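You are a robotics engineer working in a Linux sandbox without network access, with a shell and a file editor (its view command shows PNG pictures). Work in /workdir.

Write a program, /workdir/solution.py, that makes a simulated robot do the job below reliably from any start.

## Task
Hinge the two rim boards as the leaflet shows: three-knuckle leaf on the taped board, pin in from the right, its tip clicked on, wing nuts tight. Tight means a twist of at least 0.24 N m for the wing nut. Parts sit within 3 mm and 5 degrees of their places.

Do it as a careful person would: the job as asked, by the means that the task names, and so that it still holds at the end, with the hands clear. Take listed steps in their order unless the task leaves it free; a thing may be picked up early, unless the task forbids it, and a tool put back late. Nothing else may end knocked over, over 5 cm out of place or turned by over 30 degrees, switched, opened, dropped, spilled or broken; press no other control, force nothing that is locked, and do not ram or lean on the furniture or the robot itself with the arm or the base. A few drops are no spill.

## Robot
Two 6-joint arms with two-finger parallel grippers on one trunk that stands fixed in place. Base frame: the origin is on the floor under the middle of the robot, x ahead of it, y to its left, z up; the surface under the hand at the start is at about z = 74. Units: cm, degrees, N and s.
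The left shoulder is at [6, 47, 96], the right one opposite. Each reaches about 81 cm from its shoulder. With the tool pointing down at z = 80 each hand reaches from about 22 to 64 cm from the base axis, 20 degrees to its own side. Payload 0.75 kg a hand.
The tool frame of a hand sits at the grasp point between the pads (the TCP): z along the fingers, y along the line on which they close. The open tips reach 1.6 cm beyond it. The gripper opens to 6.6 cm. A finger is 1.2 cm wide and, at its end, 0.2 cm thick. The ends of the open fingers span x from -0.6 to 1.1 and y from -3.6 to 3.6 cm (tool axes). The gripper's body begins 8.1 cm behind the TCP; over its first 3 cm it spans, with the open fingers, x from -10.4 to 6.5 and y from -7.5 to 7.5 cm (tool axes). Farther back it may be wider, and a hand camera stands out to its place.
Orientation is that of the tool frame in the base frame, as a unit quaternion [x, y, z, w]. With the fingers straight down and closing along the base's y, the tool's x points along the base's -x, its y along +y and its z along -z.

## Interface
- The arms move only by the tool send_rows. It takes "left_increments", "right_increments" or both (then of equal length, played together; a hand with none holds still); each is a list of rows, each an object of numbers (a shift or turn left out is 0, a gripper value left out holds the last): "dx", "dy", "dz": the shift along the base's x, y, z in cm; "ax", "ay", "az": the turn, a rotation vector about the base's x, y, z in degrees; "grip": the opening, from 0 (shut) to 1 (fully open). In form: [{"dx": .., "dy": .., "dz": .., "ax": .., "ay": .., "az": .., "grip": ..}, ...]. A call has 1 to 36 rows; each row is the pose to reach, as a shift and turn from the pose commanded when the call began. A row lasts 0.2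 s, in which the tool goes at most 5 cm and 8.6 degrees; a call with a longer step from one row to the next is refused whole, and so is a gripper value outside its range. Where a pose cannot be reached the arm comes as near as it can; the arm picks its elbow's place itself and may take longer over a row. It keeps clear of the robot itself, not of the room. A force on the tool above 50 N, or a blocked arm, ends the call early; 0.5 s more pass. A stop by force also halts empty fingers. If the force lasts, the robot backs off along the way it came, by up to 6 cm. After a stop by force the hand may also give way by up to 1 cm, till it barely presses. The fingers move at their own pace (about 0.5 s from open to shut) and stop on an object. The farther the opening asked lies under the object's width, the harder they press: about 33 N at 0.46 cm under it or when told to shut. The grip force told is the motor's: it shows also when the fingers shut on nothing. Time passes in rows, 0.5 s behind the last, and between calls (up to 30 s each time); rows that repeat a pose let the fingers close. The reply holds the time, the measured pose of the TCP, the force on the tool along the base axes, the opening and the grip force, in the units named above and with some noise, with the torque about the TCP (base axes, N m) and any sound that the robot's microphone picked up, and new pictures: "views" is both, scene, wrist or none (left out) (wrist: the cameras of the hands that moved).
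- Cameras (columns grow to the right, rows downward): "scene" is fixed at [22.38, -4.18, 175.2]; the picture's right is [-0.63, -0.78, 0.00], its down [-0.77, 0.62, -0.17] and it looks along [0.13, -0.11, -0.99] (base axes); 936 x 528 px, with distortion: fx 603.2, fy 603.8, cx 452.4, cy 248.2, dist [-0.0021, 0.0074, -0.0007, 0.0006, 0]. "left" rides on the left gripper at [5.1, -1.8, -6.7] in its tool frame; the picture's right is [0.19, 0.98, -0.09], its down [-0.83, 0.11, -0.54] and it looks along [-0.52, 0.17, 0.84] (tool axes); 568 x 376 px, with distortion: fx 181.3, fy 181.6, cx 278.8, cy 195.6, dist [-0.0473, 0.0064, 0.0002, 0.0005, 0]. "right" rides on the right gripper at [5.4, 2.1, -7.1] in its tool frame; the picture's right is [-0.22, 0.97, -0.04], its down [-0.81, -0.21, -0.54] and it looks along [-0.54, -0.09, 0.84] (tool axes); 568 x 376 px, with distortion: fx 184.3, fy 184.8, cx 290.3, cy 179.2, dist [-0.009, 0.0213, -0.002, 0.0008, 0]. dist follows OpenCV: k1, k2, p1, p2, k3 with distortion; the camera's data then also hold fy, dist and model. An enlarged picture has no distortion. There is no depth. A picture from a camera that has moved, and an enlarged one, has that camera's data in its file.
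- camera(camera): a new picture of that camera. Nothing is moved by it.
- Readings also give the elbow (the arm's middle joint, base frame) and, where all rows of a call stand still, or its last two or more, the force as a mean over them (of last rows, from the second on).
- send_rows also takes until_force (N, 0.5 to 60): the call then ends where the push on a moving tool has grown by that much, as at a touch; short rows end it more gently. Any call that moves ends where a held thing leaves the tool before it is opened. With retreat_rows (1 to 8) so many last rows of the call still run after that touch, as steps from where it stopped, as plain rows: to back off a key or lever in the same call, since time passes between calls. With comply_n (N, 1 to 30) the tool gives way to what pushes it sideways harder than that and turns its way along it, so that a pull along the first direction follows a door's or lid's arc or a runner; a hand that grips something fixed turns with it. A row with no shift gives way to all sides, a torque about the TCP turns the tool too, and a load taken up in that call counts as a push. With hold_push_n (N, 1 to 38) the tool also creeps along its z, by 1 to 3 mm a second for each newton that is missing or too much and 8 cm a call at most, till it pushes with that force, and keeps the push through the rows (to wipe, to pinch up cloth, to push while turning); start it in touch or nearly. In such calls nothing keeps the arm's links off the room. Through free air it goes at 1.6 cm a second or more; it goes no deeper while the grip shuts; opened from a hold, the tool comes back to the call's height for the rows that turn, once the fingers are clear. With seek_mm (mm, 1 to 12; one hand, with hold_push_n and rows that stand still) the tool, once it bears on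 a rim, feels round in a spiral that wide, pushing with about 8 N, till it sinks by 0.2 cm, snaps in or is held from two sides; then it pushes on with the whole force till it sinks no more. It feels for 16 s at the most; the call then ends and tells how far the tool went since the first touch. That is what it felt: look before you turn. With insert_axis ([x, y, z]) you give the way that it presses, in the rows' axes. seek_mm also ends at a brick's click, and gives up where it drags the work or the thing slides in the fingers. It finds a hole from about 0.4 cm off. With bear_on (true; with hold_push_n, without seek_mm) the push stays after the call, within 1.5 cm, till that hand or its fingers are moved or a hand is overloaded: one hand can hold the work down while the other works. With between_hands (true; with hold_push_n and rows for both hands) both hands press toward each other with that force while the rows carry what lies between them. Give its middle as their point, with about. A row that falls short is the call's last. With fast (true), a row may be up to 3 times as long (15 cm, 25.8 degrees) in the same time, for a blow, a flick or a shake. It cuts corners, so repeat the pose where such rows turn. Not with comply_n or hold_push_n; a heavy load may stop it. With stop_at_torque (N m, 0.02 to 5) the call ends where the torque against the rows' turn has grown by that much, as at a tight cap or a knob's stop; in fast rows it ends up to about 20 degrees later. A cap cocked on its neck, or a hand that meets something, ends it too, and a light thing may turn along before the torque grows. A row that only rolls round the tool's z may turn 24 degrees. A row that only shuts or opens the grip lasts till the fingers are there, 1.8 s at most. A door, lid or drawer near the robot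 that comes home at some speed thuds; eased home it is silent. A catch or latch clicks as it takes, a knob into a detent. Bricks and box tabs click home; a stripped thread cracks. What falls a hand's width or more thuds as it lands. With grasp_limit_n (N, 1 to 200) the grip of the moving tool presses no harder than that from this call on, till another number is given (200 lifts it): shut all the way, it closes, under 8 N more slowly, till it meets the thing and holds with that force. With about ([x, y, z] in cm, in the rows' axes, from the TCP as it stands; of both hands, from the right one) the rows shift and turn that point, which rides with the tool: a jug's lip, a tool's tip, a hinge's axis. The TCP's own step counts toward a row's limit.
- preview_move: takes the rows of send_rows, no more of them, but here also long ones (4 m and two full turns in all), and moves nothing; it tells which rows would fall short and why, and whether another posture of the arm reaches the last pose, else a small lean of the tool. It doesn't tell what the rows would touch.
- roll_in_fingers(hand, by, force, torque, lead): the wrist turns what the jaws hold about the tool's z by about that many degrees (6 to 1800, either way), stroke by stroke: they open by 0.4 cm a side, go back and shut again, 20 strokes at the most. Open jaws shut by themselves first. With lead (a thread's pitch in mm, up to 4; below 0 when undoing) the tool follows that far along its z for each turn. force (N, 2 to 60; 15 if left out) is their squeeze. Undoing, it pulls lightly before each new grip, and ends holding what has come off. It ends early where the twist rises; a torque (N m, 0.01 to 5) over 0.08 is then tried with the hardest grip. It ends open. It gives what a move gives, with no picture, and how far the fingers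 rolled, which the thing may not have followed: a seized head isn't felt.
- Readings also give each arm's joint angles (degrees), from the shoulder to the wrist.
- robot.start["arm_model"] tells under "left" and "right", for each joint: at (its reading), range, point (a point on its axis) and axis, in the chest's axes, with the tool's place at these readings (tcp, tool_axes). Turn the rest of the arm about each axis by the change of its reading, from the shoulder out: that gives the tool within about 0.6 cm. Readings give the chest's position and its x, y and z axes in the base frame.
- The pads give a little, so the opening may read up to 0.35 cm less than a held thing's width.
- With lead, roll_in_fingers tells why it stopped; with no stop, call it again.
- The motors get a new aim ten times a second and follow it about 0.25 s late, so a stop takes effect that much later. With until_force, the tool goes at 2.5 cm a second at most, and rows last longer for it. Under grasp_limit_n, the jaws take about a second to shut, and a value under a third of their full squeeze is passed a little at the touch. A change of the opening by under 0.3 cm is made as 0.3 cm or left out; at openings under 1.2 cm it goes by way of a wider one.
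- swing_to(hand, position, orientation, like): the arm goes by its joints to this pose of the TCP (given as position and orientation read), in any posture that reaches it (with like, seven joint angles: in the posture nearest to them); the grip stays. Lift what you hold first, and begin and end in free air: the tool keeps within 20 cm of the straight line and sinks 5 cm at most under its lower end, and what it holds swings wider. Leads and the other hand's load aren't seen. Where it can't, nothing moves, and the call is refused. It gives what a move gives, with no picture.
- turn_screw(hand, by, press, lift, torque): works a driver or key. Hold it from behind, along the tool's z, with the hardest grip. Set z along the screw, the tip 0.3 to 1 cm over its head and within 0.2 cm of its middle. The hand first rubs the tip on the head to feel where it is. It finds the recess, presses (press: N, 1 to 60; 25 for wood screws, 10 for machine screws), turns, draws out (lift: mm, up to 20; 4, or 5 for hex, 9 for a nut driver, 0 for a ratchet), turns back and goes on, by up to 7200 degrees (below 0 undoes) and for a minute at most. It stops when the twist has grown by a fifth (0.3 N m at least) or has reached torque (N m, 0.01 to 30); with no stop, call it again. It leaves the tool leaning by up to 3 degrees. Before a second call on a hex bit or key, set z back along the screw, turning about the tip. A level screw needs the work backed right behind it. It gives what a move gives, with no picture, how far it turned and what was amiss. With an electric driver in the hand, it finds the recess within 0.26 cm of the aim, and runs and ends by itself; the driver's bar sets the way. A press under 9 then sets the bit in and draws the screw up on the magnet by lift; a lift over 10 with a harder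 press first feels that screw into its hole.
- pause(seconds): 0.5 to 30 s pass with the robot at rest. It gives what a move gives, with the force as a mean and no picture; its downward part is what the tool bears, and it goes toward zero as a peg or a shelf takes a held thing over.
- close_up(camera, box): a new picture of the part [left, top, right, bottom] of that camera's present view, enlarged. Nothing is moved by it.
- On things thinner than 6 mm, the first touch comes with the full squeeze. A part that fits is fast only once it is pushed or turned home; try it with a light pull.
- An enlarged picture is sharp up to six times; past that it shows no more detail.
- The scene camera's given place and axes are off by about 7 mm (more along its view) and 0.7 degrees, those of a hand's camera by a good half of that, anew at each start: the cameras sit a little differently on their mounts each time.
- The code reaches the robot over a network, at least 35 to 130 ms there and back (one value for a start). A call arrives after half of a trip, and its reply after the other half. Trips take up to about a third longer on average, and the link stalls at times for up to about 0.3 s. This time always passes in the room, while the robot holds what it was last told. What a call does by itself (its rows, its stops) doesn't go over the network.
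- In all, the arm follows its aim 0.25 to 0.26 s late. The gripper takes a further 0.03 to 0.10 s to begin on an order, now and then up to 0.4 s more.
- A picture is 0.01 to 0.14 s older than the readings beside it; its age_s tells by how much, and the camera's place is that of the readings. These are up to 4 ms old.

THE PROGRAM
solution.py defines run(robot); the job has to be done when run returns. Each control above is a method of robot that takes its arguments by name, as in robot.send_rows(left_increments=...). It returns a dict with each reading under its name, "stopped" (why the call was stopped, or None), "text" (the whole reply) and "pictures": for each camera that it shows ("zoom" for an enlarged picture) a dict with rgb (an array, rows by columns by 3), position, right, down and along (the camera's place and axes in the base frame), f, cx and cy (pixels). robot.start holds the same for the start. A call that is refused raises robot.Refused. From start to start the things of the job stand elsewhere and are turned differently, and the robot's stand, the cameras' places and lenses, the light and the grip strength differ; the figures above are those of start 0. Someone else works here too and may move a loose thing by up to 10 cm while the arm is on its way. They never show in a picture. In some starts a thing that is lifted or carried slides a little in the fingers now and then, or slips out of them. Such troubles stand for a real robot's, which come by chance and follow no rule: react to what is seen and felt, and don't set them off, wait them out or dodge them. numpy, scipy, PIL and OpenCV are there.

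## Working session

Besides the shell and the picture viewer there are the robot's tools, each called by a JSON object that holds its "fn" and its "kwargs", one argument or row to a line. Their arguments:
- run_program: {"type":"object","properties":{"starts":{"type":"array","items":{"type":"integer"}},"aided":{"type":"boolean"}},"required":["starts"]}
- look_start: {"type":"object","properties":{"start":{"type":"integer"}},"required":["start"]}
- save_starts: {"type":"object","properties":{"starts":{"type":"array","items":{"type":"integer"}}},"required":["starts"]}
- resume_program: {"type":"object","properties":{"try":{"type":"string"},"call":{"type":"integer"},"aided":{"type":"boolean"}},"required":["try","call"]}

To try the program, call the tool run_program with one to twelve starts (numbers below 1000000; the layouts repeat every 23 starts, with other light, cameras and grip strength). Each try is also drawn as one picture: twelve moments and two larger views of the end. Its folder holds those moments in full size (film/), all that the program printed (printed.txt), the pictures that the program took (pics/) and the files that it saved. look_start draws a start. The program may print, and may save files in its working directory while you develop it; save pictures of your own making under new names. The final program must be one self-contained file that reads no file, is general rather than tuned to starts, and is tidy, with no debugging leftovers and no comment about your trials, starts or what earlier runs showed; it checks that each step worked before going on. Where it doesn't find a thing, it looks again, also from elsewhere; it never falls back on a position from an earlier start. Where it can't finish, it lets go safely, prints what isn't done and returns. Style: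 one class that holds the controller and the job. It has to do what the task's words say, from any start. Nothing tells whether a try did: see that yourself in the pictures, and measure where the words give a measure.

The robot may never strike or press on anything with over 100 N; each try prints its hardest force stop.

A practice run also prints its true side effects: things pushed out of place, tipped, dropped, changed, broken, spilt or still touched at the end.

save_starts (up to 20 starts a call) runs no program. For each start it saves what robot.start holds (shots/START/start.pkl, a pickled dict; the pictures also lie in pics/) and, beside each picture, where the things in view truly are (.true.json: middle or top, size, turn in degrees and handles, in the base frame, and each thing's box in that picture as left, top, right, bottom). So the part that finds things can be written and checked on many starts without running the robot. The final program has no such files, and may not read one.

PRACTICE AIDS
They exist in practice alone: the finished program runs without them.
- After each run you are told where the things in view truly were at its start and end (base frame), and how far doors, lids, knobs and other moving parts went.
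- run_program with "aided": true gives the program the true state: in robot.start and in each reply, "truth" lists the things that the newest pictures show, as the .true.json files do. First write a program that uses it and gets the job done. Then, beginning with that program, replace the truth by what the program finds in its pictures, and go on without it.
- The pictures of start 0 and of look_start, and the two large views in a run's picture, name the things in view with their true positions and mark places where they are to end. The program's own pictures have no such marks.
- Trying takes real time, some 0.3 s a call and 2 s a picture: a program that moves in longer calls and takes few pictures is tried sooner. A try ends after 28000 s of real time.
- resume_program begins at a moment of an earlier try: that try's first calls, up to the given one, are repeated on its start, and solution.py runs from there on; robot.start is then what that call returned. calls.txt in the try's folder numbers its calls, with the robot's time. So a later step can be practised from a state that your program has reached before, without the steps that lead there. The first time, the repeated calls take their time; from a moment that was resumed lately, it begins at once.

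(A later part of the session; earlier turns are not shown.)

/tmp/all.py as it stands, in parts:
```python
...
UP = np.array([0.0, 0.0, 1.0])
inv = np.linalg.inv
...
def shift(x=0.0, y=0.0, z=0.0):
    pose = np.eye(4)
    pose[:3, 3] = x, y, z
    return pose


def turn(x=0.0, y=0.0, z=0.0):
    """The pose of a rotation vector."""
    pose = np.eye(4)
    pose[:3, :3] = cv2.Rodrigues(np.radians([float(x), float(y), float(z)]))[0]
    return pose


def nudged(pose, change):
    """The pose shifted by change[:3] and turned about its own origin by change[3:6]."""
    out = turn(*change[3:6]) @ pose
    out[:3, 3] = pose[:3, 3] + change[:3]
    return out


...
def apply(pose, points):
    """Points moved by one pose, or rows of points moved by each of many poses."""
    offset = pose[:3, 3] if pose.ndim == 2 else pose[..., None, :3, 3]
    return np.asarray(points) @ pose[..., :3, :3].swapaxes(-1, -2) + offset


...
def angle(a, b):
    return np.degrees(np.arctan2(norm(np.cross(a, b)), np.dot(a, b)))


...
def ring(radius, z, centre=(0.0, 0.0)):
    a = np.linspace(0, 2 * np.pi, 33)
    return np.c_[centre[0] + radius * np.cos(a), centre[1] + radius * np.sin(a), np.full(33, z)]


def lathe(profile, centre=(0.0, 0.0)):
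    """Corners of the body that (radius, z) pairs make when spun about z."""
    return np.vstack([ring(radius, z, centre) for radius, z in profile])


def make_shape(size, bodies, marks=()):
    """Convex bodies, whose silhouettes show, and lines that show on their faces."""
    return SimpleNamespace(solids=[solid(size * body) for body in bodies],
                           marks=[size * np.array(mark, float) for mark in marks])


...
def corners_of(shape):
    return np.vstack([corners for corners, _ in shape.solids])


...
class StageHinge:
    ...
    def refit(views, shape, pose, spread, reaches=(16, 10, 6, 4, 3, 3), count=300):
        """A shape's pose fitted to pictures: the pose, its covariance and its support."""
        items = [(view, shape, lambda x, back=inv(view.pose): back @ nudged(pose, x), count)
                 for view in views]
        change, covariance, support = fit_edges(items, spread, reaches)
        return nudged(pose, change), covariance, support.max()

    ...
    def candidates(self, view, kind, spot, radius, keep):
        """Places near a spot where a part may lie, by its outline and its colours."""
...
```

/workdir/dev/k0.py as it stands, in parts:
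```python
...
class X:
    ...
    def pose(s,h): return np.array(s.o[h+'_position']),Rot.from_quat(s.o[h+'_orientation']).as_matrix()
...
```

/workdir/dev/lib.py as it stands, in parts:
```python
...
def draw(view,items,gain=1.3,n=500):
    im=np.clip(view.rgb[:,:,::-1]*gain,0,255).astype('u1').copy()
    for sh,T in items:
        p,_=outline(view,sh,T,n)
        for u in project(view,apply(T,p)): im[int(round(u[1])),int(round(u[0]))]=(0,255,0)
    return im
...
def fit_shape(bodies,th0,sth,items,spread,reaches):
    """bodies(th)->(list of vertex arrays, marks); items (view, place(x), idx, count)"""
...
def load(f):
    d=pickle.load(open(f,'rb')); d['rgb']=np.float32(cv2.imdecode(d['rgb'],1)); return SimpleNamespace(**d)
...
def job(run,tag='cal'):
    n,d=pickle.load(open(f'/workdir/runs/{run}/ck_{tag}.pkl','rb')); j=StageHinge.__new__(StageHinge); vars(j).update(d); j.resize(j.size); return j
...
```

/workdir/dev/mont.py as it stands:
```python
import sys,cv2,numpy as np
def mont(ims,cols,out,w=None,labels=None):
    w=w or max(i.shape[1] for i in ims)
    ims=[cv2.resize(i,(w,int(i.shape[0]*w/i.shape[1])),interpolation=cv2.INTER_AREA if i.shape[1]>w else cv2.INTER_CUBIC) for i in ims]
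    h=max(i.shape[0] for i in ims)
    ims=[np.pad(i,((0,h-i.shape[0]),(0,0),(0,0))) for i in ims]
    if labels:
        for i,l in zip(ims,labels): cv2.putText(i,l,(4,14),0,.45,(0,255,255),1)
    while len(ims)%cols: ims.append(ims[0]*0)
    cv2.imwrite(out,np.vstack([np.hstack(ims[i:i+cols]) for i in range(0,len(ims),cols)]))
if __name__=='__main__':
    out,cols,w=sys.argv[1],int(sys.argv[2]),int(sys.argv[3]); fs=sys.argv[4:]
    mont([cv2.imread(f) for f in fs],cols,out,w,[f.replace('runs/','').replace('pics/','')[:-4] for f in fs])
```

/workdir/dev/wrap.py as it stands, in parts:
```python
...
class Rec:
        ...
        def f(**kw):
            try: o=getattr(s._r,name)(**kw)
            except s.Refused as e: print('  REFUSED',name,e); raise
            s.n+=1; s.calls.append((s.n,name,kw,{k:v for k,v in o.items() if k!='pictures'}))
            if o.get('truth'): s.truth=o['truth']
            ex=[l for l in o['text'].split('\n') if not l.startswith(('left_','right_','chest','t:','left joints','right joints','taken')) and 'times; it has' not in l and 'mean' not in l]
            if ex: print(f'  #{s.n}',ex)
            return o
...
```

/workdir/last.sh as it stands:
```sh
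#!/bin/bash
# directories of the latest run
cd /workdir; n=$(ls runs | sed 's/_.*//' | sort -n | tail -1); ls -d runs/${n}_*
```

```bash
cd /workdir && cat > o.sh <<'E'
#!/bin/bash
# log of the latest run, and a montage of its overlays (last N)
cd /workdir; d=$(./last.sh | head -1); tr -s ' ' < $d/out.txt | cut -c1-260 | tail -${2:-40}; tail -5 $d/printed.txt | cut -c1-200; python3 dev/mont.py dev/a.jpg 4 360 $(ls $d/o/*.jpg | tail -${1:-8})
E
chmod +x o.sh; ./o.sh
```

```text
#88 sight nut [0.89, 0.89, 0.89, 0.39, 0.27] [ 0.02 0.05 0. 1.75 -1.83 3.78] h 0.616 [-1. -0. -0.01]
#88 7.509 3.175 0.553 False
#90 sight nut [0.79, 0.79, 0.8, 0.29, 0.23] [ 0.04 0.01 0.01 2.06 -0.98 0.31] h 0.629 [-1. 0. 0.03]
#96 at grip [ 0. 0.06 -0.03 0.22 -0.41 -0.17]
#99 load nut 3.09 0.781 [ 0.06 0. -0.02 -0.57 -1.38 -0.6 ]
#102 at drop [ 0.16 0.11 0.11 0.08 -0.34 0.2 ]
#105 CHECKPOINT down t 216.8 real 48
#107 sight nut [0.85, 0.84, 0.85, 0.3, 0.28] [ 0.03 -0.2 -0.41 -0. 2.4 -1.96] h 0.309 [-1. 0.01 -0.02]
#107 7.745 3.175 1.112 False
#109 sight nut [0.71, 0.7, 0.71, 0.31, 0.31] [-0.05 0.13 0.06 0.77 -1.14 2.83] h 0.365 [-1. -0.01 -0.03]
#115 at grip [ 0.08 0.04 0.02 0.05 -0.11 0.13]
#118 load nut 3.03 0.71 [ 0.04 0. -0.05 -0.46 -0.33 -1.14]
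#122 at drop [ 0.01 -0.05 -0.04 -0.08 -0.07 -0. ]
#125 CHECKPOINT down t 257.6 real 72
#128 sight nut [0.7, 0.7, 0.7, 0.31, 0.35] [ 0.13 0.03 -0.05 -0.31 -1.25 -4.75] h 0.53 [-1. 0.02 -0.06]
#128 2.879 3.175 43.392 True
#130 sight nut [0.43, 0.45, 0.39, 0.35, 0.28] [ 0.01 0.02 0.07 2.09 2.78 -0.02] h 0.603 [-1. -0.04 -0.06]
```

View /workdir/dev/a.jpg

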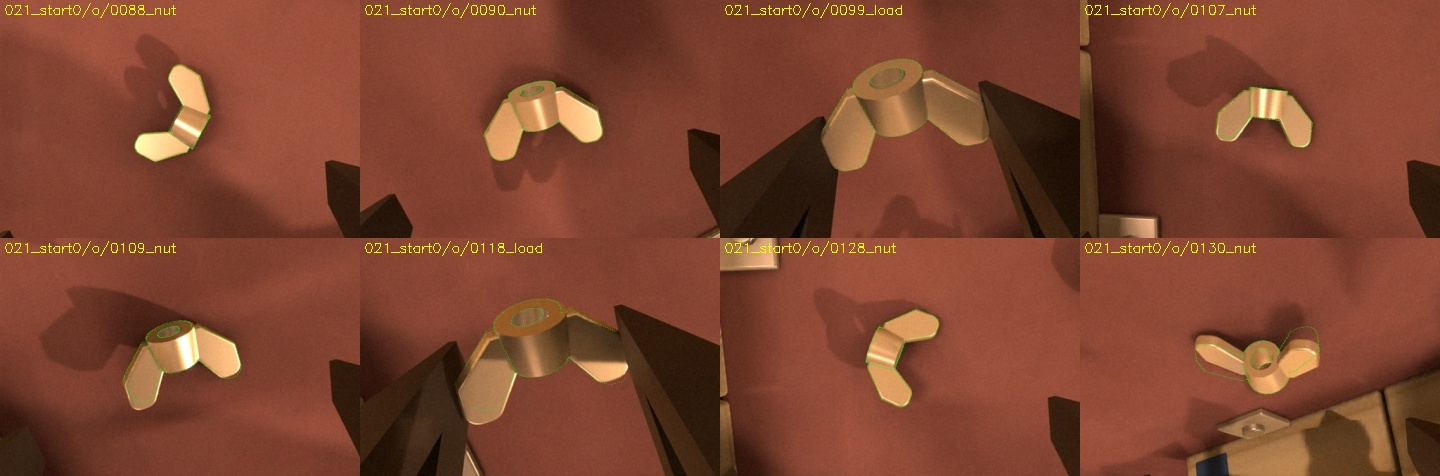

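```bash
cd /workdir/dev && cat > t8.py <<'E'
from lib import *
j=job('021_start0','down'); L=lambda n:load(f'../runs/021_start0/v/{n:04d}.pkl'); sh=j.shapes['nut']
sets=[]
for ns in ((88,90),(107,109),(128,130)):
    V=[L(n) for n in ns]; v=V[0]; ray=v.pose[:3,:3]@np.r_[(np.array(v.rgb.shape[1::-1])/2-v.centre)/v.f,1]; c=v.pose[:3,3]+ray*(j.table+.6-v.pose[2,3])/ray[2]
    T=j.candidates(v,'nut',c,1.5,2)[0].pose
    T,_,s=max((j.refit(V,sh,T@shift(.62,0,.95)@turn(y=a)@shift(-.62,0,-.95),[.3]*3+[10]*3,(24,16,10,6,4,3,3)) for a in (0,10,20,30)),key=lambda f:f[2])
    print(s,angle(T[:3,2],UP),T[2,3]-j.table,apply(T,corners_of(sh))[:,2].min()-j.table); sets+=[(v,T) for v in V]
def bodies(t):
    edge=[(.5,t[0]),(t[1],t[0]),(t[2],t[3]),(t[4],t[5]),(t[6],t[7]),(t[8],t[9]),(t[10],t[11]),(t[12],t[13]),(.5,t[14])]
    w=np.array([(x,y,z) for x in (-t[15],t[15]) for y,z in edge])
    return [j.size*b for b in (lathe([(t[16],0),(t[17],t[18])]),w,w*(1,-1,1))],[j.size*ring(t[19],0),j.size*ring(t[19],t[18])]
th=np.array([.13,.8,1.59,.92,1.6,1.48,1.54,1.67,1.37,1.78,1.12,1.78,.96,1.68,.95,.11,.62,.53,.95,.3])
items=[(v,lambda x,i=i,v=v,T=T:inv(v.pose)@nudged(T,x[6*i:6*i+6]),range(6*i,6*i+6),300) for i,(v,T) in enumerate(sets)]
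th,sd,x=fit_shape(bodies,th,np.full(20,.04),items,np.tile([.05]*3+[2]*3,6),(8,6,4,3,3,3)); np.set_printoptions(precision=3); print(th,sd,sep='\n')
sh=make_shape(1,*bodies(th)); mont([draw(it[0],[(sh,it[1](x))],1)[100:-60,180:-180] for it in (items[1],items[3],items[5])],3,'a.jpg',400)
E
python3 t8.py
```

```text
0.9550696560070275 87.34898926520253 0.6836074583457474 0.06926053947960042
0.8095692169971955 88.19222376956469 0.48280400365338494 -0.13187684693254198
0.8265382252871718 92.46901236699458 0.6117470059181613 -0.011847451896272787
[0.122 0.789 1.567 0.902 1.587 1.488 1.544 1.669 1.375 1.766 1.116 1.775 0.946 1.678 0.958 0.139 0.64  0.54  0.919 0.332]
[0.008 0.012 0.008 0.012 0.008 0.034 0.016 0.022 0.029 0.015 0.028 0.011 0.017 0.021 0.014 0.006 0.006 0.008 0.006 0.007]
```

View /workdir/dev/a.jpg

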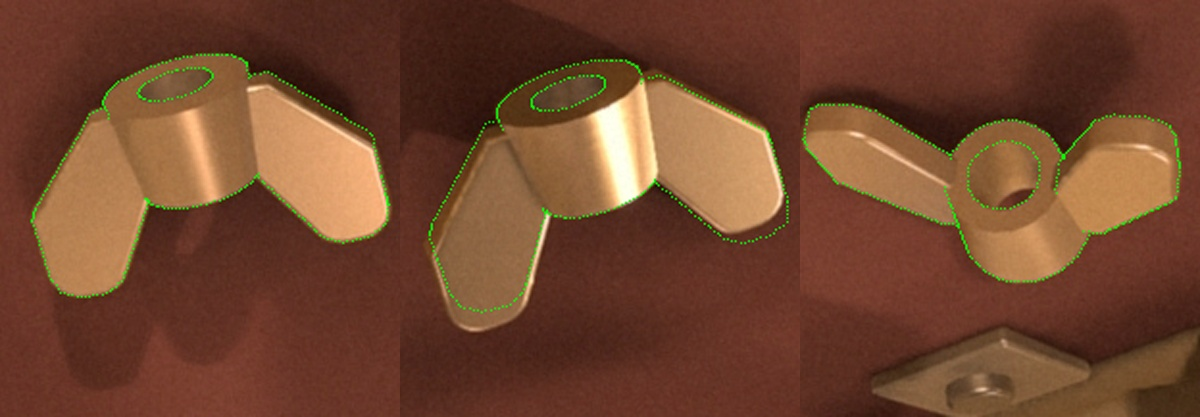

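```bash
cd /workdir && wc src/* dev/*.py && cat src/10_geom.py src/15_kin.py src/20_shapes.py
```

```text
   65   247  1871 src/10_geom.py
   60   399  2944 src/15_kin.py
  159   948  6939 src/20_shapes.py
  226  1360 10676 src/30_vision.py
  391  2318 19877 src/40_base.py
  155  1016  8619 src/50_find.py
   78   544  4821 src/60_plan.py
   75   374  3434 src/70_handle.py
   51   186  3146 dev/k0.py
   55   182  3374 dev/lib.py
   13    60   790 dev/mont.py
   12    43   797 dev/plot.py
   17    48  1184 dev/rect.py
   23    55  1064 dev/t1.py
   30    99  1730 dev/t2.py
   34   121  2185 dev/t3.py
   18    55  1024 dev/t4.py
   22    98  1488 dev/t5.py
   17    45  1060 dev/t6.py
   14    65  1251 dev/t7.py
   16    68  1474 dev/t8.py
   44   159  2553 dev/wrap.py
 1575  8490 82301 total
"""Fit a loose-pin stage hinge to two boards: leaves, pin, tip and four wing nuts.

Lengths are in cm, angles in degrees, poses are 4x4 matrices. The parts are found by
fitting the outlines of their models to the edges in the pictures.
"""
from itertools import product
from types import SimpleNamespace

import cv2
import numpy as np
from scipy.optimize import least_squares
from scipy.spatial import ConvexHull
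from scipy.spatial.transform import Rotation

# ---------------------------------------------------------------- poses

HANDS = ("left", "right")
UP = np.array([0.0, 0.0, 1.0])
inv = np.linalg.inv
norm = np.linalg.norm


def shift(x=0.0, y=0.0, z=0.0):
    pose = np.eye(4)
    pose[:3, 3] = x, y, z
    return pose


def turn(x=0.0, y=0.0, z=0.0):
    """The pose of a rotation vector."""
    pose = np.eye(4)
    pose[:3, :3] = cv2.Rodrigues(np.radians([float(x), float(y), float(z)]))[0]
    return pose


def nudged(pose, change):
    """The pose shifted by change[:3] and turned about its own origin by change[3:6]."""
    out = turn(*change[3:6]) @ pose
    out[:3, 3] = pose[:3, 3] + change[:3]
    return out


def gap(start, end):
    """The change for which nudged(start, change) is end."""
    spin = Rotation.from_matrix(end[:3, :3] @ start[:3, :3].T).as_rotvec(degrees=True)
    return np.r_[end[:3, 3] - start[:3, 3], spin]


def apply(pose, points):
    """Points moved by one pose, or rows of points moved by each of many poses."""
    offset = pose[:3, 3] if pose.ndim == 2 else pose[..., None, :3, 3]
    return np.asarray(points) @ pose[..., :3, :3].swapaxes(-1, -2) + offset


def heading(vector):
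    return np.degrees(np.arctan2(vector[1], vector[0]))


def angle(a, b):
    return np.degrees(np.arctan2(norm(np.cross(a, b)), np.dot(a, b)))


def wrapped(degrees, period=360.0):
    return (degrees + period / 2) % period - period / 2


# ---------------------------------------------------------------- kinematics
# Joints: waist, shoulder, elbow, forearm roll, wrist pitch, wrist roll.

UPPER_ARM = np.array([6.0, 0.0, 30.0])
FOREARM, HAND = 30.0, 19.98
JOINT_LOW = np.array([-120, -60, 28, -150, 12, -168])
JOINT_HIGH = np.array([120, 64, 150, 150, 118, 168])


def forward(shoulder, q):
    return (shift(*shoulder) @ turn(z=q[0]) @ turn(y=q[1]) @ shift(*UPPER_ARM) @ turn(y=q[2] - 90)
            @ shift(FOREARM) @ turn(x=q[3]) @ turn(y=q[4]) @ turn(x=q[5]) @ shift(HAND)
            @ turn(y=90))


def inverse(shoulder, pose):
    """Joint angles for tool poses, elbow up and wrist bent forward; NaN out of reach."""
    x, y, z = np.moveaxis(pose[..., :3, 3] - HAND * pose[..., :3, 2] - shoulder, -1, 0)
    span, upper = np.sqrt(x * x + y * y + z * z), norm(UPPER_ARM)
    span = np.where((span > 5) & (span < upper + FOREARM), span, np.nan)
    waist, rise = np.arctan2(y, x), np.arcsin(z / span)
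    at_shoulder, at_wrist = (np.arccos((a * a + span * span - b * b) / (2 * a * span))
                             for a, b in ((upper, FOREARM), (FOREARM, upper)))
    lean = np.arctan2(UPPER_ARM[2], UPPER_ARM[0]) - rise - at_shoulder
    droop = at_wrist - rise
    ahead = np.stack([np.cos(droop) * np.cos(waist), np.cos(droop) * np.sin(waist),
                      -np.sin(droop)], axis=-1)
    aside = np.stack([-np.sin(waist), np.cos(waist), 0 * waist], axis=-1)
    m = np.stack([ahead, aside, np.cross(ahead, aside)], axis=-2) @ pose[..., :3, :3]
    return np.degrees(np.stack([
        waist, lean, np.pi / 2 + droop - lean, np.arctan2(m[..., 1, 2], -m[..., 2, 2]),
        np.arccos(np.clip(m[..., 0, 2], -1, 1)), np.arctan2(m[..., 0, 1], -m[..., 0, 0])], axis=-1))


def joint_room(q):
    """How far joint angles stay inside their working ranges; negative outside."""
    return np.nan_to_num(np.minimum(q - JOINT_LOW, JOINT_HIGH - q).min(axis=-1), nan=-90)


def jacobian(shoulder, q, point=(0, 0, 0)):
    """Shift of a point of the tool, and the tool's turn, per degree of each joint."""
    pose, *moved = (forward(shoulder, q + 0.01 * e) @ shift(*point) for e in np.eye(7, 6, -1))
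    return np.array([gap(pose, other) for other in moved]).T / 0.01


def arm_balls(shoulder, q):
    """Centres and radii of balls that enclose an arm."""
    tool = forward(shoulder, q)
    elbow = apply(shift(*shoulder) @ turn(z=q[0]) @ turn(y=q[1]), UPPER_ARM)
    hand = apply(tool, [(0, 0, -HAND), (0, 4, -10), (0, -4, -10), (-7, 0, -11), (3, 0, -8),
                        (0, 0, -3)])
    centres = np.vstack([np.linspace(shoulder, elbow, 6), np.linspace(elbow, hand[0], 6), hand])
    return centres, np.r_[[6.0] * 13, 4.5, 4.5, 4.5, 4.0, 4.0]


def pointing(point, bearing, tilt, roll=0.0):
    """Tool pose at a point, its fingers tilted from straight down towards a bearing."""
    return shift(*point) @ turn(z=bearing) @ turn(y=180 - tilt) @ turn(z=roll)


# ---------------------------------------------------------------- shapes
# Dimensions are those of a kit of size 1; the size of the kit at hand is measured.
# Board frame: origin on the top at the middle of the seam, x towards the tape, z up.

BOARD = np.array([10.9, 6.95, 3.7])
STUD_X, STUD_Y, STUD_HEIGHT = 3.38, 2.87, 0.95
PLATE = 0.27
AXIS_HEIGHT = 0.87
HINGE_END = 4.35
PIN_LENGTH = 9.86
CAP_LENGTH, CAP_RADIUS = 1.78, 0.735
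NUT_SPAN, NUT_HEIGHT = 3.2, 1.78
OPEN = 6.6
FINGER_END = np.array([0.34, 0.0, 1.57])
NAMES = {"leaf3": "three-knuckle leaf", "leaf2": "two-knuckle leaf", "pin": "pin",
         "tip": "pin tip", "nut": "wing nut"}
# Each kind of part, how many there are, and the least score at which one counts as seen.
KIT = (("leaf3", 1, 0.45), ("leaf2", 1, 0.45), ("pin", 1, 0.6), ("nut", 4, 0.55), ("tip", 1, 0.65))
REGRIP = 4.0


def solid(points):
    """A convex body: its corners and its face planes."""
    hull = ConvexHull(points)
    return hull.points[hull.vertices], np.unique(hull.equations.round(6), axis=0)


def box(xs, ys, zs):
    return np.array([(x, y, z) for x in xs for y in ys for z in zs], float)


def ring(radius, z, centre=(0.0, 0.0)):
    a = np.linspace(0, 2 * np.pi, 33)
    return np.c_[centre[0] + radius * np.cos(a), centre[1] + radius * np.sin(a), np.full(33, z)]


def lathe(profile, centre=(0.0, 0.0)):
    """Corners of the body that (radius, z) pairs make when spun about z."""
    return np.vstack([ring(radius, z, centre) for radius, z in profile])


def make_shape(size, bodies, marks=()):
    """Convex bodies, whose silhouettes show, and lines that show on their faces."""
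    return SimpleNamespace(solids=[solid(size * body) for body in bodies],
                           marks=[size * np.array(mark, float) for mark in marks])


def board_shape(size):
    length, width, height = BOARD
    studs = [lathe([(0.29, 0), (0.29, STUD_HEIGHT - 0.07), (0.22, STUD_HEIGHT)], (x, y))
             for x in (-STUD_X, STUD_X) for y in (-STUD_Y, STUD_Y)]
    block = np.vstack([box((-length, length), (-width, width), (-height, -0.1)),
                       box((0.1 - length, length - 0.1), (0.1 - width, width - 0.1), [0])])
    lines = [[(x, 0.2 - width, 0), (x, width - 0.2, 0)] for x in (-0.11, 0.11, 8.075, 10.23)]
    return make_shape(size, [block] + studs, lines)


def leaf_shape(size, knuckles):
    """Origin under the middle of the hinge axis, the plate towards x."""
    barrel = apply(shift(z=AXIS_HEIGHT) @ turn(x=90), lathe([(0.6, -0.81), (0.6, 0.81)]))
    bodies = [box((0.72, 4.95), (-4.37, 4.37), (0, PLATE))]
    for y in (np.arange(knuckles) - (knuckles - 1) / 2) * 3.53:
        web = box((0.4, 0.8), (-0.81, 0.81), (0.05, 0.45))
        bodies.append(np.vstack([barrel, web]) + (0, y, 0))
    return make_shape(size, bodies, [ring(0.35, PLATE, (STUD_X, y)) for y in (-STUD_Y, STUD_Y)])


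def cap_body():
    return lathe([(CAP_RADIUS, 0), (CAP_RADIUS, -1.47), (0.48, -CAP_LENGTH)])


def pin_shape(size):
    """Origin under the head, z towards the point."""
    shaft = lathe([(0.3, 0), (0.3, PIN_LENGTH - 0.6), (0.15, PIN_LENGTH)])
    return make_shape(size, [cap_body(), shaft])


def tip_shape(size):
    """Origin in the mouth of the bore, z out of it."""
    return make_shape(size, [cap_body()])


def nut_shape(size):
    """Origin in the middle of the seat, z up the bore, the wings along y."""
    edge = [(0.55, 0.13), (0.8, 0.13), (1.59, 0.92), (1.6, 1.48), (1.54, 1.67), (1.37, 1.78),
            (1.12, 1.78), (0.96, 1.68), (0.5, 0.95)]
    wing = np.array([(x, y, z) for x in (-0.11, 0.11) for y, z in edge])
    hub = lathe([(0.62, 0), (0.53, 0.95)])
    return make_shape(size, [hub, wing, wing * (1, -1, 1)], [ring(0.3, 0), ring(0.3, 0.95)])


def finger_shape(width):
    """Both fingers at an opening, in the tool's frame."""
    root = [(1.72, 0.66, -5), (-2.56, 0.66, -5), (2.12, 3.08, -5), (-2.0, 3.08, -5)]
    finger = np.vstack([box((-0.17, 0.84), (0, 0.18), [FINGER_END[2]]), root]) + (0, width / 2, 0)
    return make_shape(1, [finger, finger * (1, -1, 1)])


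def stances(kind, size):
    """The ways a part rests on a level surface, with its middle over the origin."""
    if kind == "nut":
        poses = [shift(-0.8, 0, 0.62) @ turn(y=93), np.eye(4)]
    elif kind == "tip":
        poses = [shift(CAP_LENGTH / 2, 0, CAP_RADIUS) @ turn(y=90), turn(y=180)]
    elif kind == "pin":
        poses = [shift(-4, 0, CAP_RADIUS) @ turn(y=92)]
    else:
        poses = [shift(-2.2)]
    return [shift(*pose[:3, 3] * (size - 1)) @ pose for pose in poses]


def spins(kind):
    """Turns of a part that leave it looking the same."""
    return np.array([turn(z=z) for z in range(0, 360, 12 if kind in ("pin", "tip") else 360)])


def corners_of(shape):
    return np.vstack([corners for corners, _ in shape.solids])


def grips_for(kind, size):
    """Ways to hold a part: the tool's poses in the part's frame, the widths, and costs."""
    rows = []

    def add(centre, frame, width, leans, bites, cost=0.0):
        for lean, flip, (aside, depth) in product(leans, (0, 180), bites):
            pose = (shift(*size * np.array(centre)) @ frame @ turn(y=180 + lean) @ turn(z=flip)
                    @ shift(*(aside, 0, depth) - FINGER_END))
            rows.append((pose, width * size, cost + 0.5 * abs(aside) + 0.5 * (bites[0][1] - depth)))

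    if kind == "nut":
        add((0, 0, 1.2), turn(), NUT_SPAN, range(-130, 131, 10),
            [(0, 0.7), (0, 0.4), (0.3, 0.3), (-0.3, 0.3)])
        add((0, 0, 0.55), turn(x=90), 1.15, np.r_[-120:-59:15, 60:121:15], [(0, 0.25)], 1.5)
    elif kind in ("pin", "tip"):
        add((0, 0, -0.95), turn(), 2 * CAP_RADIUS, range(50, 181 if kind == "tip" else 136, 5),
            [(0, 0.45), (0, 0.3)])
    else:
        leans = np.arange(-45, 46, 7.5)
        if kind == "leaf3":
            add((0, 0, AXIS_HEIGHT), turn(), 1.62, leans, [(0, 0.1)])
        else:
            add((0, 0, AXIS_HEIGHT), turn(), 5.15, leans, [(0, -0.17)])
        for y, cant in product([0] if kind == "leaf3" else [-1.765, 1.765], (0, -15, -30, -42)):
            add((0, y, AXIS_HEIGHT), turn(y=cant) @ turn(z=90), 1.2, range(-30, 31, 15),
                [(0, 0.3)], 1.0)
    poses, widths, costs = map(np.array, zip(*rows))
    return SimpleNamespace(poses=poses, widths=widths, costs=costs)


def hand_points(width):
    """Outermost points of the fingers, for one or many openings, and of the hand's body."""
    finger = np.vstack([box((-0.17, 0.84), (0, 0.2), [1.57]), box((-0.75, 1.15), [0.9], [0]),
                        box((-1.5, 1.55), [1.75], [-2]), box((-2.6, 2.1), [3.1], [-5])])
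    finger = finger + np.multiply.outer(width, [[0, 0.5, 0]])
    body = np.vstack([box((-10.4, -6), (-2.5, 2.5), [-8.8]), box((-3, 3), (-7.5, 7.5), [-8.1]),
                      box([6.5], (-3, 3), [-6]), box((-4, 4), (-4, 4), [-18])])
    return np.concatenate([finger, finger * (1, -1, 1)], axis=-2), body
```

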